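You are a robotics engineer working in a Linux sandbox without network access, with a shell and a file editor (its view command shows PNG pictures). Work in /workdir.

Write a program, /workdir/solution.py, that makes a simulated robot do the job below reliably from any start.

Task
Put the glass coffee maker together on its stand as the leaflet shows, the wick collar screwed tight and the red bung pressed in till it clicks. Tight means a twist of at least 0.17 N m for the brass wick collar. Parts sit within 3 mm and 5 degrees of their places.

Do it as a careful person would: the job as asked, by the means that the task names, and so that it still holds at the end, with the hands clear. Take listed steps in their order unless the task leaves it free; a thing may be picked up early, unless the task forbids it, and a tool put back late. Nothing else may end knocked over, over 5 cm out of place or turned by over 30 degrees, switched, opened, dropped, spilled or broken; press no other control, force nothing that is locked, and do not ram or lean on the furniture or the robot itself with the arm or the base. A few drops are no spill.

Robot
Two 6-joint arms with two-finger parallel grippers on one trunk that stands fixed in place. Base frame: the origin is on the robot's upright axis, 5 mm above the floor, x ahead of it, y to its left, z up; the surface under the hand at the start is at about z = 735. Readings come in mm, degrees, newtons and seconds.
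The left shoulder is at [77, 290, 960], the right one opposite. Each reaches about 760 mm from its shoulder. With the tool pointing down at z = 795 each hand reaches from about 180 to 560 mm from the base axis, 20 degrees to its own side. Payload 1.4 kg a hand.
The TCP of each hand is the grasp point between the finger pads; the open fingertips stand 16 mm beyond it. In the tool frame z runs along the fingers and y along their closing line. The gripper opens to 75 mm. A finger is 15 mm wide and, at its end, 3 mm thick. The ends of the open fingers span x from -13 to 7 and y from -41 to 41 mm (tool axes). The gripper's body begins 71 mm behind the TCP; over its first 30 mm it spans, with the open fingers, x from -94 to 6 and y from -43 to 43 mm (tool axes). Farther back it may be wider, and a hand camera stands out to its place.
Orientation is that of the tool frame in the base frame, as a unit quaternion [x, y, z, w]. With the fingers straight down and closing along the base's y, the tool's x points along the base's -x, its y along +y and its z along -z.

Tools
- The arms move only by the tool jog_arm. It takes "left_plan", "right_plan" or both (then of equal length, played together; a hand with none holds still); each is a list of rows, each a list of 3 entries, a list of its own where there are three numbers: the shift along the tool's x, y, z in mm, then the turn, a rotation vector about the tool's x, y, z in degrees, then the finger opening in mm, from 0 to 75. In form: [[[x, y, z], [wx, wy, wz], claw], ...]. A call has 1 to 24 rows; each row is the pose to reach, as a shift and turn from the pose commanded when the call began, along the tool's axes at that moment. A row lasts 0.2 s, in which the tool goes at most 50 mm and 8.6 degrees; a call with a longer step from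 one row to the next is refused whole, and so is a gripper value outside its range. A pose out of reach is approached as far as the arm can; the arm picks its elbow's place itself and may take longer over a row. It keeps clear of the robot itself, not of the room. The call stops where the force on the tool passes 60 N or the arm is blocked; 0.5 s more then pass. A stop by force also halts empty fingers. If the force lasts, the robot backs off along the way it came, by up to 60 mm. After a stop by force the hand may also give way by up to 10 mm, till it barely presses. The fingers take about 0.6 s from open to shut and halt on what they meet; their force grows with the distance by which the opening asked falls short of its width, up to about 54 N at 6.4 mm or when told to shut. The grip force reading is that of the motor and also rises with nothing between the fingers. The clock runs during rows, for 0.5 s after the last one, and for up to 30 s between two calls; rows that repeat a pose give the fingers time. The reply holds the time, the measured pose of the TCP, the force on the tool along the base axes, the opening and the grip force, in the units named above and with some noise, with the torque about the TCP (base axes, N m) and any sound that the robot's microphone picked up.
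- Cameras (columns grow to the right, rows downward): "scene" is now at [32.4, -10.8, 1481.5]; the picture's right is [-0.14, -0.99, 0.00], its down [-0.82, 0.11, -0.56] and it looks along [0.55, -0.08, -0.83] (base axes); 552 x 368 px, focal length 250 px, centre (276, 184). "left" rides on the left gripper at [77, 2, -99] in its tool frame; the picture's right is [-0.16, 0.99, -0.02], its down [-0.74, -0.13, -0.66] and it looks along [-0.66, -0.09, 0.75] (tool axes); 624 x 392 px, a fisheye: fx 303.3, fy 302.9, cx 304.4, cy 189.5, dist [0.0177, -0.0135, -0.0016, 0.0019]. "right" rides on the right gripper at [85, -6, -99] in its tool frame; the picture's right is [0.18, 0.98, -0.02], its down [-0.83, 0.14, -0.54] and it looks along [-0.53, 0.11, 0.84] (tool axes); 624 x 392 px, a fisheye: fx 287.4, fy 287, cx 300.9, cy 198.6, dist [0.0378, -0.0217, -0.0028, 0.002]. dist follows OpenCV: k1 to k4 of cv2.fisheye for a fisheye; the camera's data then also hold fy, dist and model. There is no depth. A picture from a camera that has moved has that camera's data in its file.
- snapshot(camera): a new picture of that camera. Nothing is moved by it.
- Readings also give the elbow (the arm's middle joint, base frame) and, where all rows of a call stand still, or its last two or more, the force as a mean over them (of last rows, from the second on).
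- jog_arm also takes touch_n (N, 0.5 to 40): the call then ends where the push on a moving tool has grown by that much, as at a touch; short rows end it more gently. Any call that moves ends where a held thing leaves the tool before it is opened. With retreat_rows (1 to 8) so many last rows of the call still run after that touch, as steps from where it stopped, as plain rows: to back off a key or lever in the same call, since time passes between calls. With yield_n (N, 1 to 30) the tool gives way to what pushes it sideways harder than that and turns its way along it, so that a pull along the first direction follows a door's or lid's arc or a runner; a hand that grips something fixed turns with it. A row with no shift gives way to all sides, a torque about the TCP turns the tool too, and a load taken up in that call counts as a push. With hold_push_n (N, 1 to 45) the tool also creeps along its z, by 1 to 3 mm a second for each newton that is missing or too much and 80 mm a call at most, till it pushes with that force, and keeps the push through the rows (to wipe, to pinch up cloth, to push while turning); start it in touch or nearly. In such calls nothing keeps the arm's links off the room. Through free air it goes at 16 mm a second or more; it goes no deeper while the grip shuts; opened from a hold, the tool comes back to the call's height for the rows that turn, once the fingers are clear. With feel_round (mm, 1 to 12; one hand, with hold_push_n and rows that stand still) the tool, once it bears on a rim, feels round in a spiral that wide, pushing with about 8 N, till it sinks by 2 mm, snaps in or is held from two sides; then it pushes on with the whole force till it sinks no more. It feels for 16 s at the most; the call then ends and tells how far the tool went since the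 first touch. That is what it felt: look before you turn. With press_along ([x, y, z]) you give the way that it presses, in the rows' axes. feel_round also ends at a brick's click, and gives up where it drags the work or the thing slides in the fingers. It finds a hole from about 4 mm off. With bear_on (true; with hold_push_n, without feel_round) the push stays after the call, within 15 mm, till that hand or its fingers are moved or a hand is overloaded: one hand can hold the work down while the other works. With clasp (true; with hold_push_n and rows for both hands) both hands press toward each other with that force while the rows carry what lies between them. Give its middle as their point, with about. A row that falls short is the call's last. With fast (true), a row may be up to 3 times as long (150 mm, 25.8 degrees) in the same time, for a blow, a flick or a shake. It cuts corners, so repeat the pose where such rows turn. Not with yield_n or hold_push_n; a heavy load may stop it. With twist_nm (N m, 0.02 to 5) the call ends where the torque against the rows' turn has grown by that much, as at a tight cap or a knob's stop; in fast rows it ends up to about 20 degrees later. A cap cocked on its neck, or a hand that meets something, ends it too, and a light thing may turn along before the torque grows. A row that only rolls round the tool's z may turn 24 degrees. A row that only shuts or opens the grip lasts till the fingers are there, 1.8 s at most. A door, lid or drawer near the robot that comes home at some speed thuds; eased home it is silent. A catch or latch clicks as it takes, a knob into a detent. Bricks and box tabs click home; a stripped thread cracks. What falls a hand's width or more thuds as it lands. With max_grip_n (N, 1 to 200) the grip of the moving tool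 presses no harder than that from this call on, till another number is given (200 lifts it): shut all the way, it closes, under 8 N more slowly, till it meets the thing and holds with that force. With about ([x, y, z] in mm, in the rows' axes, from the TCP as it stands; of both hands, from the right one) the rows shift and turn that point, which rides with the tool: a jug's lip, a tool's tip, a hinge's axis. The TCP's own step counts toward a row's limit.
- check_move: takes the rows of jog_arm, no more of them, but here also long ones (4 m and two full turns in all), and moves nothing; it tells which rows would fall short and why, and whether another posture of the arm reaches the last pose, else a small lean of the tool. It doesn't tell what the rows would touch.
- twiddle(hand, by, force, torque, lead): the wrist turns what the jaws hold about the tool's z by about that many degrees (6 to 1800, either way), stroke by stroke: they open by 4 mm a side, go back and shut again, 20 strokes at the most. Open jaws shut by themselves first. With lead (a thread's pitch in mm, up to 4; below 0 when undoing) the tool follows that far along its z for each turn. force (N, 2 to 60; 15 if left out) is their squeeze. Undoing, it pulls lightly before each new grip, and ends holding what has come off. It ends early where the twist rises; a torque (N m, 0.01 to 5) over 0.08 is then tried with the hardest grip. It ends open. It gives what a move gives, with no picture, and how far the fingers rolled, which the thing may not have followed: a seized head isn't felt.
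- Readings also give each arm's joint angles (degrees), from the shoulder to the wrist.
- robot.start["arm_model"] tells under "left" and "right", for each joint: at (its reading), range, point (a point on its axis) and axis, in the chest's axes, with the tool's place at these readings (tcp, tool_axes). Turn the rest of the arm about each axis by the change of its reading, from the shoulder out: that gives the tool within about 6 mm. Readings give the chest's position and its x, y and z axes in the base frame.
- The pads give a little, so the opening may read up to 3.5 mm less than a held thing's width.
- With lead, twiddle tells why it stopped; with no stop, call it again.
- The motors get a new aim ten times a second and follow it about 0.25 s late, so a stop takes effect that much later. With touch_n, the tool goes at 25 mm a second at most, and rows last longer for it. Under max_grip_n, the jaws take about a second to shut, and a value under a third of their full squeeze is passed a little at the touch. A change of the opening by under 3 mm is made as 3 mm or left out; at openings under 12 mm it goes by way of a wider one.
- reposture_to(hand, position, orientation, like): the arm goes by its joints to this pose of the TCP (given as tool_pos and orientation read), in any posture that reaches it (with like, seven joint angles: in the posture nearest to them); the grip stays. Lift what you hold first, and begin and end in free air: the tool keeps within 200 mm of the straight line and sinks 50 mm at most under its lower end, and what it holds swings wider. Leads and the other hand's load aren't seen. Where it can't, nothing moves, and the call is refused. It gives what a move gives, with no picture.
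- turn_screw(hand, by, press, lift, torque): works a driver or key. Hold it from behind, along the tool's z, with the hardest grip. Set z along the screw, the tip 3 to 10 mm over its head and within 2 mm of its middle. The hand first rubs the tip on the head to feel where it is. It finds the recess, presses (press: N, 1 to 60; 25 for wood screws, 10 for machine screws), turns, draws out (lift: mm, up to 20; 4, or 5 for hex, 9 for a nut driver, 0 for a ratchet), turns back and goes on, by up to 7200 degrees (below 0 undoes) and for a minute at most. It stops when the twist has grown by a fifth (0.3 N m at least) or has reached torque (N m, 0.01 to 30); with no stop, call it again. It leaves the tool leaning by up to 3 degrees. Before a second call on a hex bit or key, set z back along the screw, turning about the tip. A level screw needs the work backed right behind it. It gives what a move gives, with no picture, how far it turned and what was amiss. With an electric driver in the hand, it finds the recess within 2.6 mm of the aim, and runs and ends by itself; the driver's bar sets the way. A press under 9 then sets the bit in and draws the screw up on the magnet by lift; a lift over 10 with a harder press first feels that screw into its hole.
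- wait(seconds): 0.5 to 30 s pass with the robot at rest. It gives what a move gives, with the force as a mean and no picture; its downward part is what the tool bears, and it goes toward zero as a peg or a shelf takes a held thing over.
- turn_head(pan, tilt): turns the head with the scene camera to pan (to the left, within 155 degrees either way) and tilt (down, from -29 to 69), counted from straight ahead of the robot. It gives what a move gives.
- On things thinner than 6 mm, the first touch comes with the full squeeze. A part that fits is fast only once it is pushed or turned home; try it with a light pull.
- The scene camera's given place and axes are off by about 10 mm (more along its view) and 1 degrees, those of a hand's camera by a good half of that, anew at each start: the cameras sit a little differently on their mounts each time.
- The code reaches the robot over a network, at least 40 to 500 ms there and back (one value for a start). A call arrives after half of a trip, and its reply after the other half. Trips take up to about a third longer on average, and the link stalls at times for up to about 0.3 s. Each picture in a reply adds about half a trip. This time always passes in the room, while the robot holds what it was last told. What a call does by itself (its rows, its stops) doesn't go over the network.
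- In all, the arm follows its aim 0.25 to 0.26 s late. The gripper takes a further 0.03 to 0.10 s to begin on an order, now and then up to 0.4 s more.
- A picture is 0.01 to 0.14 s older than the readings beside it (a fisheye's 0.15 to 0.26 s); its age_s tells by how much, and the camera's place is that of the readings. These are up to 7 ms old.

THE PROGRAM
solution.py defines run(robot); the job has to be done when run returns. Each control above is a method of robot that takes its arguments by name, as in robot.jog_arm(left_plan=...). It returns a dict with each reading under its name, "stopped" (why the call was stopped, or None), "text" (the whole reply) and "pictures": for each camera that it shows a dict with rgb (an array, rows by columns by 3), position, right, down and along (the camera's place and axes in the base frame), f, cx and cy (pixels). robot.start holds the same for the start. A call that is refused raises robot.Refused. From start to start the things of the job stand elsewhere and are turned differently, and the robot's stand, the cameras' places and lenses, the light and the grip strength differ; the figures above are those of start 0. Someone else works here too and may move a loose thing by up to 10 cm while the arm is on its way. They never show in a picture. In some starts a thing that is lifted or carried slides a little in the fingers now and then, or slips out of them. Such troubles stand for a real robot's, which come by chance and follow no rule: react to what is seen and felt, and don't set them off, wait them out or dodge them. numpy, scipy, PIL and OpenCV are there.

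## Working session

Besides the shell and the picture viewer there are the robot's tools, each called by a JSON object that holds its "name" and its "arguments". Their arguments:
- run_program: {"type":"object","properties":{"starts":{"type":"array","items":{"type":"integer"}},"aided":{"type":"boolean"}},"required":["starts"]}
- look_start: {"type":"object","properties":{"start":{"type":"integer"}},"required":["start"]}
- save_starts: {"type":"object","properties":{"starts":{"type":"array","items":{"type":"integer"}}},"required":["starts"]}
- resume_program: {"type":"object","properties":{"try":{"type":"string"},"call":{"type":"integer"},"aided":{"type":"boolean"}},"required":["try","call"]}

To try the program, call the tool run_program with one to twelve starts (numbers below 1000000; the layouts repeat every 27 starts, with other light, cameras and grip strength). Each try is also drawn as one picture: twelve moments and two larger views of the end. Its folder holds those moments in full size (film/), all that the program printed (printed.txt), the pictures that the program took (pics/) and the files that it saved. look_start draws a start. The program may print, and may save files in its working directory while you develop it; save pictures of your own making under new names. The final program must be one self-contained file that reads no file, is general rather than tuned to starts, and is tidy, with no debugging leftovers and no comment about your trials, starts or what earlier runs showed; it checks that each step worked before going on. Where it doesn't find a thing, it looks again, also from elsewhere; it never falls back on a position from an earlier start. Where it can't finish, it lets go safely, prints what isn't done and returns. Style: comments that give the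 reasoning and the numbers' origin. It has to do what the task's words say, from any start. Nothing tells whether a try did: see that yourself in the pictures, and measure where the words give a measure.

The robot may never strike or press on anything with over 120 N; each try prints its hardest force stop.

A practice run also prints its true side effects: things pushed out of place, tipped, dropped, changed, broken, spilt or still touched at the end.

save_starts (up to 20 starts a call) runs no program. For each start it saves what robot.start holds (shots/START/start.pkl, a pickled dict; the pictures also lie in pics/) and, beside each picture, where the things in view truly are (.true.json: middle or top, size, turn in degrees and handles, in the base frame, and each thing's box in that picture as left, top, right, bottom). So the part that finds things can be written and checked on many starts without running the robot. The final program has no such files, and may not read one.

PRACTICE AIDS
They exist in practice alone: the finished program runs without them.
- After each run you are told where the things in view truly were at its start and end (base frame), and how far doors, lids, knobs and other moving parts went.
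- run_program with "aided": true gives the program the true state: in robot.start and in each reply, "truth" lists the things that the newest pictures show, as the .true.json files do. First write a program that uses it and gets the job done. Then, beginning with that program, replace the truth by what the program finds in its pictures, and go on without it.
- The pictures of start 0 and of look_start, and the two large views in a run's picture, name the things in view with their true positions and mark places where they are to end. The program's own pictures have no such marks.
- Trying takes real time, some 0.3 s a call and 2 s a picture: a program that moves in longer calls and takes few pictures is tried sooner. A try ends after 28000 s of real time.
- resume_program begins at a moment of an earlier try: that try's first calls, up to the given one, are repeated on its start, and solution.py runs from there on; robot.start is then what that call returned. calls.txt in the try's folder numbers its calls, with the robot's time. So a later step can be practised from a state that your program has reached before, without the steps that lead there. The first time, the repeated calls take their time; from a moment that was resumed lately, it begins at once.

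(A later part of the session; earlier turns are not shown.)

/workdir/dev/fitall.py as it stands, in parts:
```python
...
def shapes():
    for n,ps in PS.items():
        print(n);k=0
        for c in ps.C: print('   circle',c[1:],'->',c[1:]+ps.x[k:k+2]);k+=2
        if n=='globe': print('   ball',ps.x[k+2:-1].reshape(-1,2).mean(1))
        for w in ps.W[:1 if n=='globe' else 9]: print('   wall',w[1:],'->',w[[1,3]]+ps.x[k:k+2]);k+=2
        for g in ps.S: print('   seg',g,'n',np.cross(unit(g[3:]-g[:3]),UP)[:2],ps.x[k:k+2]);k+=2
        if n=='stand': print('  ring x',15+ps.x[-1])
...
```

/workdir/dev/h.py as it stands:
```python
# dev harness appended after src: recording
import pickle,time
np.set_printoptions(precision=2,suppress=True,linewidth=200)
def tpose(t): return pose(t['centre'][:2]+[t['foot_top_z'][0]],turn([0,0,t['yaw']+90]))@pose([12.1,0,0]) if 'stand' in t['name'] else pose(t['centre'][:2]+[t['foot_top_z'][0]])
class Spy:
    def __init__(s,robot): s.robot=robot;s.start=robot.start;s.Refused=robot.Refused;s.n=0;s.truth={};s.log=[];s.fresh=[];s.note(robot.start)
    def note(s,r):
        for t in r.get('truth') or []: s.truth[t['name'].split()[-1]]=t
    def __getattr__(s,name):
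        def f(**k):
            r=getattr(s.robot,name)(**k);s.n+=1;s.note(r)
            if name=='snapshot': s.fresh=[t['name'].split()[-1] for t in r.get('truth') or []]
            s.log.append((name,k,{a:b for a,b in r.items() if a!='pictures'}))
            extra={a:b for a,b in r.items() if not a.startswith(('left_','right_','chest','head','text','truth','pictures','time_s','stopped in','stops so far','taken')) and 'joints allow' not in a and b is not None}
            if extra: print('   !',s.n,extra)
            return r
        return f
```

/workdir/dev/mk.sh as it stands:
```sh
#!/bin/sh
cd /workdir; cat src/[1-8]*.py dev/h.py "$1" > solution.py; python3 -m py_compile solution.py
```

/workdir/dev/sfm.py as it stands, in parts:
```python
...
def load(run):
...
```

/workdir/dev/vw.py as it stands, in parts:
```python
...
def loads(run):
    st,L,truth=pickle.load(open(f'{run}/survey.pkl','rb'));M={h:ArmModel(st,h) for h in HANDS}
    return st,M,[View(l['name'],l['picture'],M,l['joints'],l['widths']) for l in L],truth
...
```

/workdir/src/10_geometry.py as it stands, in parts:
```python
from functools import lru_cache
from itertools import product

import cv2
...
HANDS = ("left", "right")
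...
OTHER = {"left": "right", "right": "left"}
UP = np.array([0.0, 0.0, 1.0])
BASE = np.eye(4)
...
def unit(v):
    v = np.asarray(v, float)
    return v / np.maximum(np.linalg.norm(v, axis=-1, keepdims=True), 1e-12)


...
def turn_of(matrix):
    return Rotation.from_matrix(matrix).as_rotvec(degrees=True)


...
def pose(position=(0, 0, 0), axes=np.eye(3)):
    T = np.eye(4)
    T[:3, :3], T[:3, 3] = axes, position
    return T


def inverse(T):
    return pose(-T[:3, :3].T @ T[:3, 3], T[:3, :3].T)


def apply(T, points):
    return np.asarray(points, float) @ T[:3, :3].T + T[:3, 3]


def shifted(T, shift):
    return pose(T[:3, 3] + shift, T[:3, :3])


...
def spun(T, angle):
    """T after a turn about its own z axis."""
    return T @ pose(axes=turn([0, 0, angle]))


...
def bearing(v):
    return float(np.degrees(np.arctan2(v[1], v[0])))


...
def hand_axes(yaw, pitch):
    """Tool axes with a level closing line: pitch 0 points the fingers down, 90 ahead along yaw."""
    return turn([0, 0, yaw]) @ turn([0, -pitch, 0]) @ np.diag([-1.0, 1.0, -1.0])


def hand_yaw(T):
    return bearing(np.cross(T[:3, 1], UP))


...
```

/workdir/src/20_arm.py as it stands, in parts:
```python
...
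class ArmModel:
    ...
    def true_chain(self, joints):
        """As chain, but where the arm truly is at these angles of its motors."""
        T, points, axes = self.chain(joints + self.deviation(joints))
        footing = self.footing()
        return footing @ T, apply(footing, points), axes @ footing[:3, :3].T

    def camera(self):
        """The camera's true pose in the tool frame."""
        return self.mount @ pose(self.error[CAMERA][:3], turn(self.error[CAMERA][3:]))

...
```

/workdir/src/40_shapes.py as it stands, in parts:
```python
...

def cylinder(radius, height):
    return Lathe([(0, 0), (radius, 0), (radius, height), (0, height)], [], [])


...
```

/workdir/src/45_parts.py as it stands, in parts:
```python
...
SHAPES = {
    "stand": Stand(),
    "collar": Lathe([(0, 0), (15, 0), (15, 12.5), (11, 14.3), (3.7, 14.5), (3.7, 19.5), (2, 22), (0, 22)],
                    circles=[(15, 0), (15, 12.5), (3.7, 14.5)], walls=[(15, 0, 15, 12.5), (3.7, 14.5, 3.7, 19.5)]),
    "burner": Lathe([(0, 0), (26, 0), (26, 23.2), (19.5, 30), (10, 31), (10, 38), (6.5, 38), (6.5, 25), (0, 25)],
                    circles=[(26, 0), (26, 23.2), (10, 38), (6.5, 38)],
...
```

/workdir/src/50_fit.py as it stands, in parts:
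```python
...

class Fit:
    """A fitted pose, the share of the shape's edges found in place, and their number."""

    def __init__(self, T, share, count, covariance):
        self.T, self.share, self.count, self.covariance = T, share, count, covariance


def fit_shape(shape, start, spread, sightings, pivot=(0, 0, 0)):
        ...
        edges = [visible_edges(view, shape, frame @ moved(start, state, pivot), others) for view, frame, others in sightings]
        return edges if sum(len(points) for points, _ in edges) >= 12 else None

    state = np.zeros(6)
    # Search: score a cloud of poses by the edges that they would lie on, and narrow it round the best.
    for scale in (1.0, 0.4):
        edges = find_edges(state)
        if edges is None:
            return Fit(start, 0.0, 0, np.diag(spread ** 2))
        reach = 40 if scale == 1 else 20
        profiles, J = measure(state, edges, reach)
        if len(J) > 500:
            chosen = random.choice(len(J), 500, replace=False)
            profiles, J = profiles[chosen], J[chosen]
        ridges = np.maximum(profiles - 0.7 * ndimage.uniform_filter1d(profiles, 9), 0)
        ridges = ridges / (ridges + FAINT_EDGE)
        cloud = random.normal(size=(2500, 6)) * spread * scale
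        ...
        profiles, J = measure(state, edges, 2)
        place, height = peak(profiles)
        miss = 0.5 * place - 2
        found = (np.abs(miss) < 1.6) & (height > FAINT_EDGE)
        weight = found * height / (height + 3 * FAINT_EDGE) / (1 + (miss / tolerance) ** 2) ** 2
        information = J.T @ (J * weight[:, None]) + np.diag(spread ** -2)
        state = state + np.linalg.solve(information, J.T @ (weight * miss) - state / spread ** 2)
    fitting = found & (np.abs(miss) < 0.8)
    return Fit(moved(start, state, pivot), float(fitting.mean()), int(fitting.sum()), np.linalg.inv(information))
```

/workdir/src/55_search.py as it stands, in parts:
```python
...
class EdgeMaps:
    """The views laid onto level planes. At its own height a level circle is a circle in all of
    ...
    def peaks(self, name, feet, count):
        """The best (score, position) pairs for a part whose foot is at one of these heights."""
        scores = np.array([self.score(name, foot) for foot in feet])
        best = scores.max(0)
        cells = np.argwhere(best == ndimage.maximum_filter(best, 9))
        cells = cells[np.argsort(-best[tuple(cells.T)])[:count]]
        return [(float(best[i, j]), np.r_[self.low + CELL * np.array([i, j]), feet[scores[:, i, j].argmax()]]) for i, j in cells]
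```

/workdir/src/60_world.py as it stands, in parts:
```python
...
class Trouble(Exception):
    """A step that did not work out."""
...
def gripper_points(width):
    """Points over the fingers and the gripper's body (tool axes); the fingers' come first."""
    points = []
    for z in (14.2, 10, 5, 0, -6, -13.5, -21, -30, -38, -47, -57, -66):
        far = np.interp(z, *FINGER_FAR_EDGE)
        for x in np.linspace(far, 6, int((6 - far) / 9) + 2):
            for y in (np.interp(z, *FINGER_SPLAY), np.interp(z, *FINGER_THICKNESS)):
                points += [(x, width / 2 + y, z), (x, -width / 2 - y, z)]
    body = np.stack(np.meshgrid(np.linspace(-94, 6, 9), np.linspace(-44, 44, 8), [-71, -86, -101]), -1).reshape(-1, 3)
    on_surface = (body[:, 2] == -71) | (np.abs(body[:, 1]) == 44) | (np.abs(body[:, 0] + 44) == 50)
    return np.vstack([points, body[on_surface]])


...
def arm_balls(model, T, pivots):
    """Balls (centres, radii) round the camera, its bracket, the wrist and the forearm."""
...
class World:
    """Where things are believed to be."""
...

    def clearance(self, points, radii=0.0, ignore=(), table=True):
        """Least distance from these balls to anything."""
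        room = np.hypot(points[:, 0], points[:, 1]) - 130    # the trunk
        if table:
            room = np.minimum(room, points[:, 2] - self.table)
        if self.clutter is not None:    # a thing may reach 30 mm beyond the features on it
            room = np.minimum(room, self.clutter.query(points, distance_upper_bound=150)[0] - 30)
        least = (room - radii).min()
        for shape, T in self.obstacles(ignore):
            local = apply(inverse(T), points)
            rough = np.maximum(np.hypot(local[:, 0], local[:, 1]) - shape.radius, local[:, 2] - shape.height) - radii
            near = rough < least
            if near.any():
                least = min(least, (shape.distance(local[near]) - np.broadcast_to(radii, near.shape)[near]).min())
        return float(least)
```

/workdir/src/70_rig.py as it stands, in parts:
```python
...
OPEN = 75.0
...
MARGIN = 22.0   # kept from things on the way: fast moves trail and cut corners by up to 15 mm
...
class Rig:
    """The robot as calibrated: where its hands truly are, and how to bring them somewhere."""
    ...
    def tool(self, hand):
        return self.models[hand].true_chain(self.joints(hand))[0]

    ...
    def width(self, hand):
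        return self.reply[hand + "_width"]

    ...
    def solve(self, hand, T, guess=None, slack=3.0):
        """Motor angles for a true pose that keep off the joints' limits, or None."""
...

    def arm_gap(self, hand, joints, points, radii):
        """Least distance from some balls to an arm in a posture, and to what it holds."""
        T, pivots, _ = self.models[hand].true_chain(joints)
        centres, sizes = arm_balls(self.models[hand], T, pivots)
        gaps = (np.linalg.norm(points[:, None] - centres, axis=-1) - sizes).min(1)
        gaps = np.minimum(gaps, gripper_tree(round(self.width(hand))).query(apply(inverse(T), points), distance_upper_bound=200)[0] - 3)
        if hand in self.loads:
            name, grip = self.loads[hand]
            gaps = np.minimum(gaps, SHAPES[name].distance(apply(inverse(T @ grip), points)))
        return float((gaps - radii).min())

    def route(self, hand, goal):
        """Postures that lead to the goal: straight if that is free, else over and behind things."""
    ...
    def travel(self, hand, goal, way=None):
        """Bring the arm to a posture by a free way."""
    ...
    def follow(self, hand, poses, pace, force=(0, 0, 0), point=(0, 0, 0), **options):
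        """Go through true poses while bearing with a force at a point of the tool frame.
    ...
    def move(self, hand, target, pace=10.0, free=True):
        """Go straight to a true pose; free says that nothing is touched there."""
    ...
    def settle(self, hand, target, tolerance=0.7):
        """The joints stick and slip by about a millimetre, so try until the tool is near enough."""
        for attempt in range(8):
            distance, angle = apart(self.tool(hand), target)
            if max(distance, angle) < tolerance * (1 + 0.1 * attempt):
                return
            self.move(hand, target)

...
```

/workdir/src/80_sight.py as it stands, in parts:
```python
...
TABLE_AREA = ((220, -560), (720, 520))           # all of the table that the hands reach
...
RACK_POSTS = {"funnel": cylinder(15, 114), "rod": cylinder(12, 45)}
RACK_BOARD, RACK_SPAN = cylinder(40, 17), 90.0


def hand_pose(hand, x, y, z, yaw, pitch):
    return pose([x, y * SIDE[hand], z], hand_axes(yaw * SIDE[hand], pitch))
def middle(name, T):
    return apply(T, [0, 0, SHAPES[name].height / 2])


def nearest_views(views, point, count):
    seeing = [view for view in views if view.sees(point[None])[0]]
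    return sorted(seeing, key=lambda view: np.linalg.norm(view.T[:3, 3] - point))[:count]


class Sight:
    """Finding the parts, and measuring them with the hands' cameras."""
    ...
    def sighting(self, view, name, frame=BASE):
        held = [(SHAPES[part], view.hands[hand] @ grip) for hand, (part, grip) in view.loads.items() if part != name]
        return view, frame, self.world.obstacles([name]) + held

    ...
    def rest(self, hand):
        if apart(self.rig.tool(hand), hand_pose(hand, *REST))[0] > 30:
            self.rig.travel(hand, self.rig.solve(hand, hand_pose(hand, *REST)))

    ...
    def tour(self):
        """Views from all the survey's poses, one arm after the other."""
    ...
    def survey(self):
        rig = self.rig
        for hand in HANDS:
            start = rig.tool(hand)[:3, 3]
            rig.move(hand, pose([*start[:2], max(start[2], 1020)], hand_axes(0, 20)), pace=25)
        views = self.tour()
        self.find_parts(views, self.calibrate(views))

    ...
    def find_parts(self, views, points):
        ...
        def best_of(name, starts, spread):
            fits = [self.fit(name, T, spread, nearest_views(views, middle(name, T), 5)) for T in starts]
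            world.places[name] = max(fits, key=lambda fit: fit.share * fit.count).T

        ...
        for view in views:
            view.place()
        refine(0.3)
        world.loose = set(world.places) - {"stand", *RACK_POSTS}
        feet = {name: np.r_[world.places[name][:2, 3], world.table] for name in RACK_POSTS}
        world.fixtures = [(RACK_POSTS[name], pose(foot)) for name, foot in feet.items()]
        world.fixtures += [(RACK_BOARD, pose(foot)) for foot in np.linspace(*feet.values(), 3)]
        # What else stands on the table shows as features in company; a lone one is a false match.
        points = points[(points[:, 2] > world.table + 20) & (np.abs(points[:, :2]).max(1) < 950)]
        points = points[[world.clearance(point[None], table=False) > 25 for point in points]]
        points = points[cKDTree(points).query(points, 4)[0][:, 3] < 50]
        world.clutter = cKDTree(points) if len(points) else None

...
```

```bash
cd /workdir && python3 - <<'E'
s=open('src/10_geometry.py').read()
s=s.replace("from functools import lru_cache\nfrom itertools import product\n","from collections import namedtuple\nfrom functools import lru_cache\nfrom itertools import combinations, product\n")
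open('src/10_geometry.py','w').write(s)

s=open('src/60_world.py').read()
s=s.replace('''    def clearance(self, points, radii=0.0, ignore=(), table=True):
        """Least distance from these balls to anything."""
        room = np.hypot(points[:, 0], points[:, 1]) - 130    # the trunk
        if table:''','''    def clearance(self, points, radii=0.0, ignore=()):
        """Least distance from these balls to anything but the things named."""
        room = np.hypot(points[:, 0], points[:, 1]) - 130    # the trunk
        if "table" not in ignore:''')
s=s.replace('''"""Points over the fingers and the gripper's body (tool axes); the fingers' come first."""''','''"""Points over the fingers and the gripper's body (tool axes)."""''')
open('src/60_world.py','w').write(s)

s=open('src/70_rig.py').read()
a=s.index('    def clearance(');b=s.index('    def arm_gap(')
s=s[:a]+'''    def clearance(self, hand, joints, width=None, touching=()):
        """Least distance of the arm and its load from the room and the other arm.

        The fingers and the load may come as near as they like to the things named in touching.
        """
        T, pivots, _ = self.models[hand].true_chain(joints)
        points = gripper_points(round(self.width(hand) if width is None else width))
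        fingers, body = points[points[:, 2] > -70], points[points[:, 2] <= -70]
        if hand in self.loads:
            name, grip = self.loads[hand]
            fingers = np.vstack([fingers, apply(grip, SHAPES[name].surface)])
        centres, radii = arm_balls(self.models[hand], T, pivots)
        groups = ((apply(T, fingers), 0.0, touching), (np.vstack([centres, apply(T, body)]), np.r_[radii, np.zeros(len(body))], ()))
        return min(min(self.world.clearance(points, radii, ignore), self.arm_gap(OTHER[hand], self.motors[OTHER[hand]], points, radii))
                   for points, radii, ignore in groups)

'''+s[b:]
open('src/70_rig.py','w').write(s)

s=open('src/50_fit.py').read()
s=s.replace('''class Fit:
    """A fitted pose, the share of the shape's edges found in place, and their number."""

    def __init__(self, T, share, count, covariance):
        self.T, self.share, self.count, self.covariance = T, share, count, covariance
''','''Fit = namedtuple("Fit", "T share count")    # a pose, the share of the visible edges found in place, their number
''')
s=s.replace("return Fit(start, 0.0, 0, np.diag(spread ** 2))","return Fit(start, 0.0, 0)").replace(", int(fitting.sum()), np.linalg.inv(information))",", len(fitting))")
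s=s.replace("the share of the visible edges found in place, their number","the share of the edge points found in place, the number in view")
open('src/50_fit.py','w').write(s)

s=open('src/40_shapes.py').read()
s=s.replace('''def cylinder(''','''class Upper:
    """A shape of which only the edges above some height count."""

    def __init__(self, shape, level):
        self.shape, self.level, self.height, self.distance = shape, level, shape.height + level, shape.distance

    def edges(self, eye, spacing):
        points, tangents = self.shape.edges(eye, spacing)
        return points[points[:, 2] >= self.level], tangents[points[:, 2] >= self.level]


def cylinder(''')
open('src/40_shapes.py','w').write(s)

s=open('src/80_sight.py').read()
s=s.replace("key=lambda fit: fit.share * fit.count).T","key=lambda fit: fit.share * min(fit.count, 100)).T")
s=s.replace("points[:, 2] > world.table + 20","points[:, 2] > world.table + 60").replace("world.clearance(point[None], table=False)","world.clearance(point[None])")
s=s.replace('''RACK_BOARD, RACK_SPAN = cylinder(40, 17), 90.0
''','''RACK_BOARD, RACK_SPAN = cylinder(40, 17), 90.0
CLEAR_SIGHT = unit([-0.33, 0.0, 0.94])    # the middle of what a hand's camera sees past its fingertips (tool axes)
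GOOD_SHARE, ENOUGH_EDGES = 0.42, 25       # on a bare table a fit finds a third of its edges at the most
''')
s+='''
    # ---- keeping track

    def viewpoints(self, hand, points, count, pitches, distances, through=()):
        """Postures in which the hand's camera sees the points, and from sides that together tell their depth."""
        rig, model, centre = self.rig, self.rig.models[hand], np.mean(points, 0)
        other, radial, found = OTHER[hand], bearing(centre - model.base), []
        for yaw, pitch in product(range(-75, 76, 15), pitches):
            R = hand_axes(radial + yaw, pitch)
            for distance in distances:
                eye = centre - distance * R @ CLEAR_SIGHT
                joints = rig.solve(hand, pose(eye - R @ model.camera()[:3, 3], R), slack=5)
                if joints is None or rig.clearance(hand, joints) < MARGIN + 8:
                    continue
                lines = np.linspace(points, np.broadcast_to(eye, np.shape(points)), 30)[3:].reshape(-1, 3)
                if rig.arm_gap(other, rig.motors[other], lines[len(lines) // 4:], 0.0) > 8 and self.world.clearance(lines, 0.0, ("table", *through)) > 8:
                    across = np.eye(3) - np.outer(R @ CLEAR_SIGHT, R @ CLEAR_SIGHT)
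                    found.append((joints, (across + 0.02 * np.eye(3)) / distance ** 2))
                    break
        chosen, information = [], np.zeros((3, 3))
        if len(found) > 1 and count > 1:
            chosen = list(max(combinations(range(len(found)), 2), key=lambda pair: -np.trace(np.linalg.inv(sum(found[n][1] for n in pair)))))
        while len(chosen) < min(count, len(found)):
            information = sum(found[n][1] for n in chosen)
            chosen.append(min(set(range(len(found))) - set(chosen), key=lambda n: np.trace(np.linalg.inv(information + found[n][1]))))
        return [found[n][0] for n in chosen]

    def watch(self, hand, points, count=2, pitches=(25, 40, 55, 68), distances=(190, 225, 265, 320), through=()):
        """Views of some points by an empty hand."""
        views = []
        if self.rig.opening[hand] != OPEN:
            self.rig.grip(hand, OPEN)
        postures = self.viewpoints(hand, points, count, pitches, distances, through)
        for joints in sorted(postures, key=lambda joints: np.abs(joints - self.rig.motors[hand])[:3].sum()):
            way = self.rig.route(hand, joints)
            if way:
                self.rig.travel(hand, joints, way)
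                views.append(self.rig.look(hand))
        return views

    def confirm(self, name, views):
        """Whether the views show the part about where it is believed to be; if so its place is refined."""
        fit = self.fit(name, self.world.places[name], [2.5, 2.5, 1.5, 0, 0, 0], views)
        if fit.share < GOOD_SHARE or fit.count < ENOUGH_EDGES:
            return False
        self.world.places[name] = fit.T
        return True

    def search(self, name):
        """Look for a loose part that is no longer where it was: round that place first, then everywhere."""
        world = self.world
        last = np.r_[world.places.pop(name)[:2, 3], world.table]
        hand = min(set(HANDS) - set(self.rig.loads), key=lambda hand: np.linalg.norm(last - self.rig.models[hand].base))
        # It may now be anywhere within 10 cm, so that much is kept clear of.
        world.fixtures.append((cylinder(100 + SHAPES[name].radius, SHAPES[name].height), pose(last)))
        try:
            self.rig.move(hand, shifted(self.rig.tool(hand), max(0, world.table + SHAPES[name].height + 70 - self.rig.tool(hand)[2, 3]) * UP), pace=20)
            views = self.watch(hand, [last + 140 * UP], 4, (5, 15, 25), (200, 260))
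        finally:
            world.fixtures.pop()
        for area in ((last[:2] - 170, last[:2] + 170), TABLE_AREA):
            for score, place in EdgeMaps(views, *area).peaks(name, [world.table], 5):
                world.places[name] = pose(place)
                if score > 0.2 and world.clearance(middle(name, pose(place))[None], ignore=("table", name)) > 8:
                    if self.confirm(name, nearest_views(views, middle(name, pose(place)), 6)):
                        return
                del world.places[name]
            views = self.tour() if area is not TABLE_AREA else views
        raise Trouble(f"cannot find the {name} again")

    def measure_grip(self, hand, view, spread):
        """Fit the pose of the held part in the hand's own picture."""
        name, grip = self.rig.loads[hand]
        return fit_shape(SHAPES[name], grip, spread, [self.sighting(view, name, view.hands[hand])], apply(inverse(grip), [0, 0, 5]))

    def relate(self, name, start, spread, host, level, views, pivot=(0, 0, 0)):
        """Fit a part in views that also show the top of another, which they are first lined up on.

        What is wrong with a camera's pose moves both parts alike in its picture, and drops out.
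        """
        sightings, place = [], self.world.places[host]
        for view in views:
            _, _, others = self.sighting(view, host)
            anchor = fit_shape(Upper(SHAPES[host], level), place, [3, 3, 3, 0, 0, 0], [(view, BASE, others)])
            if anchor.share > GOOD_SHARE and anchor.count >= ENOUGH_EDGES:
                sightings.append(self.sighting(view, name, anchor.T @ inverse(place)))
        return fit_shape(SHAPES[name], start, spread, sightings, pivot) if sightings else Fit(start, 0.0, 0)
'''
open('src/80_sight.py','w').write(s)
E
cat > src/85_handle.py <<'E'


# ----------------------------------------------------------------- handling

# How each part is held: the height above its foot and the depth along the tool's z at which the
# pads meet it, its width there, the opening for the approach, the squeeze (N; glass gets little),
# the lift that frees it, and the hand's pitches, best first. Steep hands don't reach high or far;
# flat ones, beyond 50 degrees, have their camera on the table when they take a low part.
Hold = namedtuple("Hold", "height depth width opening squeeze lift pitches")
HOLDS = {
    "collar": Hold(11.0, 8, 30.0, 52, 200, 35, (0, 15, 30, 42)),
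    "burner": Hold(14.0, 8, 52.0, 75, 30, 35, (25, 12, 38, 0, 46)),
    "globe": Hold(107.0, 2, 42.4, 68, 30, 35, (50, 40, 58, 66, 74)),
    "bung": Hold(23.5, 8, 44.0, 66, 20, 35, (36, 44, 26, 50, 15)),
    "funnel": Hold(154.0, 2, 72.0, 75, 25, 118, (70, 62, 78, 86)),
    "rod": Hold(90.0, 8, 13.2, 36, 25, 48, (58, 52, 65, 72, 80)),
    "lid": Hold(27.0, 8, 22.0, 46, 25, 35, (44, 50, 36, 25)),
}
# Where each part goes: onto which other, the height of its foot in that one's frame when home,
# how much higher it is when its tip is level with the mouth, and the height above which the other's
# edges belong to that mouth. All follow from the shapes.
Seat = namedtuple("Seat", "host height entry mouth")
SEATS = {
    "collar": Seat("burner", 35.0, 3.0, 20.0),
    "globe": Seat("stand", 75.0, 9.0, 74.0),
    "bung": Seat("globe", 110.7, 14.3, 92.0),
    "funnel": Seat("bung", -73.3, 100.0, 14.0),
    "rod": Seat("funnel", 82.5, 109.5, 183.0),
    "lid": Seat("funnel", 185.4, 6.6, 183.0),
}
HOVER = 20.0    # how far above the mouth a part arrives
Plan = namedtuple("Plan", "score hand pitch")


def nominal_grip(name, pitch):
    """The part's pose in the tool frame when it is taken as intended."""
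    hold, R = HOLDS[name], hand_axes(0, pitch)
    return inverse(pose(hold.height * UP - hold.depth * R[:, 2], R))


def backed(T, distance):
    return shifted(T, -distance * T[:3, 2])


def carrying(grip, position, yaw):
    """The tool pose, with about that yaw, that has the held part upright at a position."""
    return spun(pose(position), yaw - hand_yaw(inverse(grip))) @ inverse(grip)


class Handler:
    """Taking parts, putting them down and fitting them together."""

    def __init__(self, rig, sight):
        self.rig, self.sight, self.world = rig, sight, rig.world

    # ---- planning

    def stance(self, hand, name, grip, position, rise, touching):
        """Score and tool pose of the best heading for a hand to have a part at a place.

        It must also reach the part raised by rise, and the pose from which the open hand comes in.
        """
        rig, best = self.rig, (-np.inf, None)
        radial = bearing(position - rig.models[hand].base)
        for offset in (0, 15, -15, 30, -30, 45, -45, 60, -60):
            T = carrying(grip, position, radial + offset)
            postures = [rig.solve(hand, T)]
            for other in (shifted(T, rise * UP), backed(T, 60)):
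                postures.append(None if postures[-1] is None else rig.solve(hand, other, postures[0]))
            if postures[-1] is None:
                continue
            room = min(rig.clearance(hand, joints, HOLDS[name].opening, ("table", name, *touching)) for joints in postures)
            score = min(room, 20) + min(*map(rig.models[hand].slack, postures), 14) - abs(offset) / 15
            if room > 4 and score > best[0]:
                best = (score, T)
            if best[0] > 33 - abs(offset) / 15:
                break
        return best

    def plan(self, name, source, goal, rise, touching=(), hands=HANDS, pitches=None):
        """The best hand and pitch with which to carry a part from one place to another, or None."""
        plans = []
        for hand, (rank, pitch) in product(hands, enumerate(pitches or HOLDS[name].pitches)):
            grip = nominal_grip(name, pitch)
            score = self.stance(hand, name, grip, source, HOLDS[name].lift, touching)[0]
            if score > -np.inf:
                score = min(score, self.stance(hand, name, grip, goal, rise, touching)[0])
                plans.append(Plan(score - 1.5 * rank, hand, pitch))
        best = max(plans, default=None)
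        return best if best and best.score > -np.inf else None

    def free_spots(self, name, around):
        """Places on the table with room for a part, the nearest to a point first. They lie among
        the places where parts were found, so that there is surely table under them."""
        spots = np.array([(x, y, self.world.table) for x in range(330, 500, 20) for y in range(-330, 331, 20)])
        room = np.array([self.world.clearance(spot[None] + 10 * UP, ignore=("table", name)) for spot in spots]) - SHAPES[name].radius
        cost = np.linalg.norm(spots - around, axis=1) - 3 * np.minimum(room, 55)
        return [spots[n] for n in np.argsort(cost) if room[n] > 22]

    # ---- taking and leaving

    def pick(self, name, plan, touching=()):
        """Take a part and lift it. False if it was not there or did not stay in the hand."""
        rig, world, hold, hand = self.rig, self.world, HOLDS[name], plan.hand
        self.sight.rest(OTHER[hand])
        grip = nominal_grip(name, plan.pitch)
        yaw = hand_yaw(self.stance(hand, name, grip, world.places[name][:3, 3], hold.lift, touching)[1])
        rig.grip(hand, hold.opening)
        rig.travel(hand, rig.solve(hand, backed(carrying(grip, world.places[name][:3, 3], yaw), 60)))
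        # Each look is from nearer and leaves less way to go by dead reckoning.
        for back in (25, 0):
            if not self.sight.confirm(name, [rig.look(hand)]):
                self.sight.search(name)
                return False
            target = backed(carrying(grip, world.places[name][:3, 3], yaw), back)
            rig.move(hand, target, pace=6)
            rig.settle(hand, target)
        if abs(rig.grip(hand, 0, max_grip_n=hold.squeeze) + 1.5 - hold.width) > 3.5:    # the pads give by up to 3.5 mm
            self.withdraw(hand, hold.opening)
            return False
        grip = inverse(rig.tool(hand)) @ world.places.pop(name)
        grip[:3, 3] -= [0, apply(grip, hold.height * UP)[1], 0]    # the pads have centred it
        rig.loads[hand] = name, grip
        world.loose.discard(name)
        fit = self.sight.measure_grip(hand, rig.look(hand), [1, 0.5, 1, 0.5, 0.5, 0])
        start = rig.tool(hand)
        rig.move(hand, shifted(start, 6 * UP), pace=3)
        rig.move(hand, shifted(start, hold.lift * UP), pace=6)
        return True

    def withdraw(self, hand, opening):
        self.rig.grip(hand, opening)
        self.rig.move(hand, backed(self.rig.tool(hand), 60), pace=8)

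    def release(self, hand):
        name = self.rig.loads[hand][0]
        self.world.places[name] = self.rig.held(hand)
        del self.rig.loads[hand]
        self.rig.bias[hand] = np.zeros(6)
        self.withdraw(hand, HOLDS[name].opening)

    def bring(self, hand, position, rise, touching=()):
        """Carry the held part to rise above a position; returns the hand's yaw there."""
        rig = self.rig
        name, grip = rig.loads[hand]
        T = self.stance(hand, name, grip, position, rise, touching)[1]
        if T is None:
            raise Trouble(f"no room to put the {name} down")
        rig.travel(hand, rig.solve(hand, shifted(T, rise * UP)))
        return hand_yaw(T)

    def lower(self, hand, position, yaw, pace=3.0):
        self.rig.move(hand, carrying(self.rig.loads[hand][1], position, yaw), pace, free=False)

    def hold_at(self, hand, position, yaw):
        self.rig.settle(hand, carrying(self.rig.loads[hand][1], position, yaw))

    def put(self, hand, position, touching=()):
        """Stand the held part on something flat."""
        name = self.rig.loads[hand][0]
        yaw = self.bring(hand, position, 30, touching)
        self.hold_at(hand, position + 6 * UP, yaw)
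        self.lower(hand, position - 2.5 * UP, yaw)
        self.release(hand)
        self.world.places[name] = pose([*self.world.places[name][:2, 3], position[2]])
        self.world.loose.add(name)

    def fetch(self, name, goal, rise, touching=(), hands=HANDS, pitches=None):
        """Get a part into a hand that can take it to the goal, by way of another place on the table if none can at once."""
        world = self.world
        for _ in range(6):
            source = world.places[name][:3, 3]
            plan = self.plan(name, source, goal, rise, touching, hands, pitches)
            if plan:
                if self.pick(name, plan, touching):
                    return plan.hand
                continue
            for spot in self.free_spots(name, np.array([360, 0.5 * goal[1], world.table]))[:40]:
                plan = self.plan(name, spot, goal, rise, touching, hands, pitches) and self.plan(name, source, spot, 30)
                if plan:
                    if self.pick(name, plan):
                        self.put(plan.hand, spot)
                    break
            else:
                raise Trouble(f"no hand reaches the {name}")
        raise Trouble(f"cannot get hold of the {name}")

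    # ---- fitting

    def home(self, name):
        seat = SEATS[name]
        return apply(self.world.places[seat.host], seat.mouth * UP) + (seat.height - seat.mouth) * UP

    def line_up(self, hand):
        """Measure the held part against the mouth below it, with the other hand's camera and its own."""
        rig, (name, grip) = self.rig, self.rig.loads[hand]
        seat, held = SEATS[name], self.rig.held(hand)
        points = [self.home(name) + seat.entry * UP, held[:3, 3] + (SHAPES[name].height > 100) * 90 * UP]
        views = self.sight.watch(OTHER[hand], points, through=(seat.host,)) + [rig.look(hand)]
        sway = 1.5 if SHAPES[name].height > 50 else 0.3
        fit = self.sight.relate(name, held, [3, 3, 3, sway, sway, 0], seat.host, seat.mouth, views, HOLDS[name].height * UP)
        if fit.share < GOOD_SHARE:
            raise Trouble(f"cannot see the {name} over the {seat.host}")
        rig.loads[hand] = name, inverse(rig.tool(hand)) @ fit.T
E
cat >> dev/h.py <<'E'
LOG=open('dbg.txt','w');KEEP=[]
def log(*a): print(*a,file=LOG,flush=True)
def nameof(sh): return next((n for n,s in SHAPES.items() if s is sh),None) or '^'+nameof(sh.shape)
_fit=fit_shape;QUIET=[False]
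def fit_shape(shape,start,spread,sightings,pivot=(0,0,0)):
    f=_fit(shape,start,spread,sightings,pivot)
    if not QUIET[0]:
        log('     fit %-8s'%nameof(shape),[getattr(s[0],'no',-1) for s in sightings],'d',(apply(f.T,pivot)-apply(start,pivot)).round(1),'rot',turn_of(f.T[:3,:3]@start[:3,:3].T).round(1),'share %.2f n %d'%(f.share,f.count))
        KEEP.append(('fit',nameof(shape),getattr(shape,'level',None),start,spread,pivot,f.T,[(getattr(v,'no',-1),fr,[(n,T) for s,T in o for n in SHAPES if SHAPES[n] is s]) for v,fr,o in sightings]))
    return f
_look=Rig.look
def look(s,h):
    v=_look(s,h);v.no=s.robot.n
    KEEP.append(('view',v.no,h,s.robot.last,v.joints,v.widths,v.loads));return v
Rig.look=look
def trace(cls,*names):
    for n in names:
        def mk(f,n):
            def g(s,*a,**k):
                r=getattr(s,'rig',s);log(f'{r.robot.n} {r.reply["time_s"]:.0f}s >{n}',*[x.round(1) if isinstance(x,np.ndarray) and x.ndim==1 else x for x in a if not(isinstance(x,(list,np.ndarray)) and np.ndim(x)!=1) and not (isinstance(x,list) and x and isinstance(x[0],View))])
                return f(s,*a,**k)
            return g
        if hasattr(cls,n): setattr(cls,n,mk(getattr(cls,n),n))
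trace(Handler,'pick','put','release','bring','fetch','line_up','lower');trace(Sight,'search','watch')
def say(r,h,tag=''):
    T=r.tool(h);p=r.reply
    log(f"{r.robot.n} {p['time_s']:6.1f} {tag:10s} p",T[:3,3].round(1),'z',(T[:3,2]*57.3).round(1),'yaw %.1f'%hand_yaw(T),'F',p[h+'_force'],'M',p[h+'_wrist_torque'],'w',p[h+'_width'],p[h+'_grasp_force'],*(('held',r.held(h)[:3,3].round(1)) if h in r.loads else ()))
def tell(r,*names):
    for n in names:
        t=r.robot.truth.get(n)
        if t: log('      truth',n,'' if n in r.robot.fresh else '(old)',t['centre'],'yaw',t['yaw'],'tilt',t['tilt'],t['foot_top_z'])
def state(r):
    w=r.world
    return dict(start=r.first,err={h:r.models[h].error for h in HANDS},rig={k:getattr(r,k) for k in 'motors aim aim_unsure play drag bias opening loads'.split()},reply={k:v for k,v in r.reply.items() if k!='pictures'},
      table=w.table,places=w.places,loose=w.loose,fixtures=[(s.radius,s.height,T) for s,T in w.fixtures],clutter=None if w.clutter is None else np.array(w.clutter.data),truth=r.robot.truth,n=r.robot.n)
def mark(r,tag): pickle.dump(state(r),open(f'state_{tag}.pkl','wb'));log('== mark',tag,'call',r.robot.n);print('mark',tag,r.robot.n)
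def restore(robot,path):
    d=pickle.load(open(path,'rb'));w=World();r=Rig(type('R0',(),dict(start=d['start'])),w);r.robot=robot;r.first=d['start'];r.reply=d['reply']
    for h in HANDS: r.models[h].error[:]=d['err'][h]
    for k,v in d['rig'].items(): setattr(r,k,v)
    w.table,w.places,w.loose=d['table'],d['places'],d['loose'];w.fixtures=[(cylinder(a,b),T) for a,b,T in d['fixtures']];w.clutter=None if d['clutter'] is None else cKDTree(d['clutter'])
    robot.truth=d['truth'];robot.n=d['n'];return r
def begin(robot,path=None):
    spy=Spy(robot)
    if path: r=restore(spy,path)
    else: r=Rig(spy,World());r.first=robot.start
    return r
def finish(r): pickle.dump((r.first,{h:r.models[h].error for h in HANDS},KEEP,r.robot.log),open('keep.pkl','wb'))
E
python3 - <<'E'
s=open('/workdir/dev/h.py').read()
s=s.replace("if name=='snapshot': s.fresh=","if name=='snapshot': s.last=r['pictures'][k['camera']];s.fresh=").replace("if extra: print('   !',s.n,extra)","if extra: log('   !',s.n,extra)")
open('/workdir/dev/h.py','w').write(s)
E
cat > dev/x6.py <<'E'
def run(robot):
    r=begin(robot);S=Sight(r);H=Handler(r,S)
    try:
        QUIET[0]=True;S.survey();QUIET[0]=False;mark(r,'survey')
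        n='globe';seat=SEATS[n];h=H.fetch(n,H.home(n),seat.entry+HOVER,(seat.host,));mark(r,'picked');say(r,h)
        yaw=H.bring(h,H.home(n),seat.entry+HOVER,(seat.host,));H.hold_at(h,H.home(n)+(seat.entry+8)*UP,yaw);say(r,h)
        H.line_up(h);tell(r,n,'stand');H.hold_at(h,H.home(n)+(seat.entry+3)*UP,yaw);say(r,h);r.look(OTHER[h]);tell(r,n,'stand');log(H.home(n))
        H.lower(h,H.home(n)-2*UP,yaw);say(r,h);r.look(OTHER[h]);tell(r,n)
        H.release(h);r.look(h);tell(r,n);mark(r,'globe')
    finally: finish(r)
E
dev/mk.sh dev/x6.py
```

```text
(no output)
```

{"name": "run_program", "arguments": {"starts": [5], "aided": true}}

```text
start 5: the program ran to its end; ended at 210 s after 141 calls; force stops 0; side effects: none; picture: runs/016_start5/film.png
truly, at the start (base frame, mm): coffee maker stand middle [481.0, -97.0, 777.0], turned -100.0 degrees; copper spirit burner middle [474.0, 51.0, 751.0], turned -88.0 degrees; glass globe middle [563.0, 192.0, 795.0], turned -85.0 degrees; glass funnel middle [538.0, -348.0, 843.0], turned -92.0 degrees; blue filter rod middle [541.0, -258.0, 798.0], turned -92.0 degrees; black funnel lid middle [352.0, -208.0, 750.0], turned -114.0 degrees; brass wick collar middle [395.0, 153.0, 743.0], turned -114.0 degrees; red rubber bung middle [463.0, 165.0, 746.0], turned -101.0 degrees
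truly, at the end (base frame, mm): coffee maker stand middle [481.0, -97.0, 777.0], turned -100.0 degrees; copper spirit burner middle [474.0, 51.0, 751.0], turned -88.0 degrees; glass globe middle [493.0, -98.0, 871.0], turned -124.0 degrees; glass funnel middle [538.0, -348.0, 843.0], turned -92.0 degrees; blue filter rod middle [541.0, -258.0, 798.0], turned -92.0 degrees; black funnel lid middle [352.0, -208.0, 750.0], turned -114.0 degrees; brass wick collar middle [395.0, 153.0, 743.0], turned -114.0 degrees; red rubber bung middle [463.0, 165.0, 746.0], turned -101.0 degrees; leaflet middle [735.0, 159.0, 865.0], turned -89.0 degrees
mark survey 72
mark picked 111
mark globe 141
```

```bash
cd /workdir && cat runs/016*/dbg.txt
```

```text
== mark survey call 72
72 89s >fetch globe [498.5 -99.7 797.9] 29.0 ('stand',)
72 89s >pick globe Plan(score=34.0, hand='left', pitch=50) ('stand',)
     fit globe    [76] d [-1.4  1.4 -3.6] rot [-0. -0.  0.] share 0.08 n 254
76 125s >search globe
77 127s >watch left 4 (5, 15, 25) (200, 260)
     fit globe    [84, 90] d [-0.2 -1.5  1. ] rot [ 0. -0. -0.] share 0.49 n 351
90 144s >pick globe Plan(score=34.0, hand='left', pitch=50) ('stand',)
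     fit globe    [94] d [-0.4 -0.3  0.4] rot [-0.  0. -0.] share 0.61 n 251
     fit globe    [102] d [ 0.2  0.2 -0.1] rot [-0.  0. -0.] share 0.62 n 319
     fit globe    [109] d [ 0.3 -0.  -1. ] rot [-0.   0.1  0. ] share 0.65 n 248
== mark picked call 111
111  168.6            p [559.3 272.9 862.2] z [ 43.   -2.7 -37.7] yaw -3.6 F [-0.5, -0.4, -2.7] M [0.0, -0.04, 0.02] w 42.2 29.7 held [558.9 272.9 754.2]
111 169s >bring left [498.5 -99.7 797.9] 29.0 ('stand',)
116  178.8            p [497.5 -98.2 923.6] z [ 32.6 -29.6 -36.6] yaw -42.1 F [0.0, -0.7, -2.2] M [-0.02, 0.0, -0.01] w 42.2 29.9 held [ 499.1 -100.1  815.5]
116 179s >line_up left
116 179s >watch right
     fit ^stand   [119] d [ 0.2 -1.7  0. ] rot [-0.  0.  0.] share 0.84 n 325
     fit ^stand   [123] d [0.5 0.7 0.2] rot [ 0.  0. -0.] share 0.83 n 238
     fit ^stand   [125] d [0. 0. 0.] rot [0. 0. 0.] share 0.00 n 0
     fit globe    [119, 123] d [ 0.6  0.6 -2.3] rot [-0.1 -0.5  0. ] share 0.56 n 722
      truth globe  [493.0, -98.0, 886.0] yaw -124.0 tilt 0 [823.0, 948.0]
      truth stand  [481.0, -97.0, 777.0] yaw -100.0 tilt 0 [732.0, 822.0]
132  200.9            p [495.6 -98.8 919.2] z [ 32.3 -29.6 -36.9] yaw -42.4 F [2.9, -2.9, -1.0] M [0.02, 0.02, -0.02] w 42.2 30.4 held [498.  -99.6 809.1]
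      truth globe  [491.0, -99.0, 881.0] yaw -124.0 tilt 0 [818.0, 944.0]
      truth stand  [481.0, -97.0, 777.0] yaw -100.0 tilt 0 [732.0, 822.0]
[498.45 -99.66 797.91]
134 202s >lower left [498.5 -99.7 795.9] -42.34258721644774
135  204.1            p [496.8 -99.3 908.9] z [ 32.5 -29.7 -36.7] yaw -42.4 F [0.1, -0.2, 0.3] M [0.07, 0.02, 0.03] w 42.2 29.6 held [ 499.9 -100.2  798.8]
      truth globe  [492.0, -100.0, 872.0] yaw -124.0 tilt 0 [809.0, 934.0]
137 205s >release left
      truth globe  [493.0, -98.0, 871.0] yaw -124.0 tilt 0 [808.0, 933.0]
== mark globe call 141
```

```bash
cd /workdir && cat > dev/x7.py <<'E'
def run(robot):
    r=begin(robot,'/workdir/runs/016_start5/state_globe.pkl');S=Sight(r);H=Handler(r,S);w=r.world
    try:
        w.places['globe']=pose(H.home('globe')+UP)
        n='bung';seat=SEATS[n];h=H.fetch(n,H.home(n),seat.entry+HOVER,(seat.host,));say(r,h)
        yaw=H.bring(h,H.home(n),seat.entry+HOVER,(seat.host,));H.hold_at(h,H.home(n)+(seat.entry+8)*UP,yaw);say(r,h)
        H.line_up(h);tell(r,n,'globe');H.hold_at(h,H.home(n)+(seat.entry+3)*UP,yaw);say(r,h);r.look(OTHER[h]);tell(r,n,'globe');log(H.home(n));mark(r,'over')
        H.lower(h,H.home(n)+4*UP,yaw,1.5);say(r,h);r.look(OTHER[h]);tell(r,n,'globe')
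        G=carrying(r.loads[h][1],H.home(n)+4*UP,yaw)
        for F in (2,4,6,9,12):
            r.follow(h,[G],6,-F*UP,apply(r.loads[h][1],[0,0,23]));say(r,h,f'F{F}')
        r.look(OTHER[h]);tell(r,n,'globe');r.follow(h,[r.tool(h)],6);say(r,h)
        H.release(h);r.look(h);tell(r,n,'globe');mark(r,'bung')
    finally: finish(r)
E
dev/mk.sh dev/x7.py
```

```text
(no output)
```

{"name": "resume_program", "arguments": {"try": "016_start5", "call": 141, "aided": true}}

```text
start 5: the program ran to its end; ended at 289 s after 57 calls; force stops 0; side effects: none; picture: runs/017_start5/film.png
truly, at the start (base frame, mm): coffee maker stand middle [481.0, -97.0, 777.0], turned -100.0 degrees; copper spirit burner middle [474.0, 51.0, 751.0], turned -88.0 degrees; glass globe middle [563.0, 192.0, 795.0], turned -85.0 degrees; glass funnel middle [538.0, -348.0, 843.0], turned -92.0 degrees; blue filter rod middle [541.0, -258.0, 798.0], turned -92.0 degrees; black funnel lid middle [352.0, -208.0, 750.0], turned -114.0 degrees; brass wick collar middle [395.0, 153.0, 743.0], turned -114.0 degrees; red rubber bung middle [463.0, 165.0, 746.0], turned -101.0 degrees
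truly, at the end (base frame, mm): coffee maker stand middle [481.0, -97.0, 777.0], turned -100.0 degrees; copper spirit burner middle [474.0, 51.0, 751.0], turned -88.0 degrees; glass globe middle [492.0, -98.0, 871.0], turned -124.0 degrees; glass funnel middle [538.0, -348.0, 843.0], turned -92.0 degrees; blue filter rod middle [541.0, -258.0, 798.0], turned -92.0 degrees; black funnel lid middle [352.0, -208.0, 750.0], turned -114.0 degrees; brass wick collar middle [395.0, 153.0, 743.0], turned -114.0 degrees; red rubber bung middle [492.0, -98.0, 933.0], turned -125.0 degrees; leaflet middle [735.0, 159.0, 865.0], turned -89.0 degrees
mark over 183
mark bung 198
```

```bash
cd /workdir && cat runs/017*/dbg.txt; tail -2 runs/017*/calls.txt; head -3 runs/017*/calls.txt
```

```text
141 210s >fetch bung [498.5 -99.7 909.6] 34.3 ('globe',)
141 210s >pick bung Plan(score=32.5, hand='left', pitch=44) ('globe',)
     fit bung     [146] d [-0.7  0.1  1.6] rot [-0.  0.  0.] share 0.95 n 229
     fit bung     [154] d [-0.7 -1.1  0.4] rot [-0.  0.  0.] share 0.88 n 275
     fit bung     [158] d [-0.2  0.2  0.4] rot [ 0.1  0.8 -0.1] share 0.51 n 267
160  236.6            p [463.8 166.3 789.7] z [ 37.9 -12.5 -41.2] yaw -18.2 F [-0.6, -0.2, -4.6] M [-0.05, -0.11, 0.04] w 39.9 17.8 held [467.3 165.1 759.7]
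160 237s >bring left [498.5 -99.7 909.6] 34.3 ('globe',)
168  248.8            p [495.4 -96.4 961.2] z [ 29.5 -26.6 -41.3] yaw -42.0 F [0.5, 1.2, 0.5] M [0.04, 0.01, -0.03] w 42.8 20.5 held [498.1 -98.8 931.2]
168 249s >line_up left
168 249s >watch right
     fit ^globe   [171] d [-0.3  0.7  0.4] rot [ 0.  0. -0.] share 0.70 n 148
     fit ^globe   [175] d [ 0.4  0.3 -0.7] rot [-0.  0.  0.] share 0.79 n 160
     fit ^globe   [177] d [ 0.5 -0.3  0.8] rot [ 0.  0. -0.] share 0.77 n 229
     fit bung     [171, 175, 177] d [-0.9  0.4 -0.8] rot [0.  0.2 0. ] share 0.65 n 531
      truth bung  [491.0, -97.0, 953.0] yaw -125.0 tilt 1 [939.0, 967.0]
      truth globe  [493.0, -98.0, 871.0] yaw -124.0 tilt 0 [808.0, 933.0]
181  267.5            p [496.2 -97.4 957.1] z [ 29.6 -27.2 -40.8] yaw -42.8 F [-8.7, 7.4, -3.9] M [-0.09, -0.08, 0.04] w 42.8 20.4 held [498.1 -99.9 926.4]
      truth bung  [491.0, -99.0, 949.0] yaw -126.0 tilt 0 [935.0, 963.0]
      truth globe  [493.0, -98.0, 871.0] yaw -124.0 tilt 0 [808.0, 933.0]
[498.45 -99.66 909.61]
== mark over call 183
183 269s >lower left [498.5 -99.7 913.6] -42.34258721644775 1.5
184  271.3            p [496.3 -96.6 948.4] z [ 29.9 -26.9 -40.8] yaw -41.9 F [-8.9, 7.9, -3.1] M [-0.06, -0.06, -0.06] w 42.8 20.2 held [498.2 -99.1 917.6]
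      truth bung  [492.0, -98.0, 941.0] yaw -125.0 tilt 0 [927.0, 954.0]
      truth globe  [492.0, -98.0, 871.0] yaw -124.0 tilt 0 [808.0, 933.0]
187  273.8 F2         p [495.6 -96.9 940.9] z [ 29.5 -26.8 -41.2] yaw -42.3 F [0.4, 0.9, 1.4] M [-0.05, -0.01, -0.01] w 42.8 20.0 held [497.3 -99.2 910.1]
188  274.8 F4         p [495.2 -96.6 940.6] z [ 29.5 -26.9 -41.1] yaw -42.3 F [-3.7, 3.3, 1.0] M [-0.09, 0.01, 0.05] w 42.8 20.7 held [497.  -98.9 909.8]
189  276.1 F6         p [495.4 -96.4 939.8] z [ 29.5 -26.7 -41.2] yaw -42.2 F [-3.7, 2.5, 3.7] M [-0.05, -0.01, -0.04] w 42.8 21.1 held [497.  -98.7 909. ]
190  277.5 F9         p [494.9 -95.7 939.2] z [ 29.3 -26.4 -41.5] yaw -42.1 F [1.7, -0.8, 6.9] M [-0.16, -0.05, -0.01] w 42.8 20.2 held [496.4 -97.8 908.4]
191  278.9 F12        p [494.1 -95.1 938.3] z [ 29.2 -26.4 -41.6] yaw -42.2 F [3.4, -2.5, 10.8] M [-0.1, -0.12, 0.02] w 42.8 20.4 held [495.6 -97.2 907.5]
      truth bung  [491.0, -98.0, 933.0] yaw -125.0 tilt 0 [919.0, 947.0]
      truth globe  [492.0, -98.0, 871.0] yaw -124.0 tilt 0 [808.0, 933.0]
194  283.8            p [495.3 -97.1 942.1] z [ 29.4 -26.9 -41.2] yaw -42.4 F [-2.7, 2.4, -1.2] M [-0.02, -0.01, 0.02] w 42.8 20.0 held [497.  -99.4 911.4]
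194 284s >release left
      truth bung  [492.0, -98.0, 933.0] yaw -125.0 tilt 0 [920.0, 947.0]
      truth globe  [492.0, -98.0, 871.0] yaw -124.0 tilt 0 [808.0, 933.0]
== mark bung call 198
197 288.8 s wait
198 288.8 s snapshot
1 2.0 s jog_arm
2 3.9 s jog_arm
3 7.0 s jog_arm
```

```bash
cd /workdir && cat > dev/x8.py <<'E'
def run(robot):
    r=begin(robot,'/workdir/runs/017_start5/state_bung.pkl');S=Sight(r);H=Handler(r,S);w=r.world
    try:
        h='right';S.rest(h);S.rest('left');top=H.home('bung')+26.7*UP;r.grip(h,26,max_grip_n=200)
        for pitch in (15,20,25,30,35):
            R=hand_axes(bearing(top-r.models[h].base),pitch);tip=np.array([5.5,0,14.2]);G=pose(top-R@tip,R)
            if r.solve(h,shifted(G,25*UP),slack=2) is not None: break
        log(pitch,np.linalg.norm((top-r.models[h].base)[:2]))
        r.travel(h,r.solve(h,shifted(G,25*UP),slack=2));r.settle(h,shifted(G,4*UP));r.look(h);r.move(h,shifted(G,-2*UP),2,free=False);say(r,h)
        G=r.tool(h);mark(r,'touch')
        for F in (4,8,12,16,20,24,28,32,36,40,44):
            ok=r.follow(h,[G],12,-F*UP,tip);say(r,h,f'F{F}');log('     lag',(r.aim[h]-r.motors[h]).round(1))
            if not ok: break
        r.look(h);tell(r,'bung','globe')
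        r.follow(h,[G],12);say(r,h);r.move(h,shifted(G,30*UP));say(r,h);r.look(h);tell(r,'bung','globe');mark(r,'pressed')
    finally: finish(r)
E
dev/mk.sh dev/x8.py
```

```text
(no output)
```

{"name": "resume_program", "arguments": {"try": "017_start5", "call": 198, "aided": true}}

```text
start 5: the program ran to its end; ended at 325 s after 28 calls; force stops 0; side effects: none; picture: runs/018_start5/film.png
truly, at the start (base frame, mm): coffee maker stand middle [481.0, -97.0, 777.0], turned -100.0 degrees; copper spirit burner middle [474.0, 51.0, 751.0], turned -88.0 degrees; glass globe middle [563.0, 192.0, 795.0], turned -85.0 degrees; glass funnel middle [538.0, -348.0, 843.0], turned -92.0 degrees; blue filter rod middle [541.0, -258.0, 798.0], turned -92.0 degrees; black funnel lid middle [352.0, -208.0, 750.0], turned -114.0 degrees; brass wick collar middle [395.0, 153.0, 743.0], turned -114.0 degrees; red rubber bung middle [463.0, 165.0, 746.0], turned -101.0 degrees
truly, at the end (base frame, mm): coffee maker stand middle [481.0, -97.0, 777.0], turned -100.0 degrees; copper spirit burner middle [474.0, 51.0, 751.0], turned -88.0 degrees; glass globe middle [493.0, -98.0, 871.0], turned -124.0 degrees; glass funnel middle [538.0, -348.0, 843.0], turned -92.0 degrees; blue filter rod middle [541.0, -258.0, 798.0], turned -92.0 degrees; black funnel lid middle [352.0, -208.0, 750.0], turned -114.0 degrees; brass wick collar middle [395.0, 153.0, 743.0], turned -114.0 degrees; red rubber bung middle [493.0, -98.0, 932.0], turned -125.0 degrees; leaflet middle [735.0, 159.0, 865.0], turned -89.0 degrees
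mark touch 209
mark pressed 226
```

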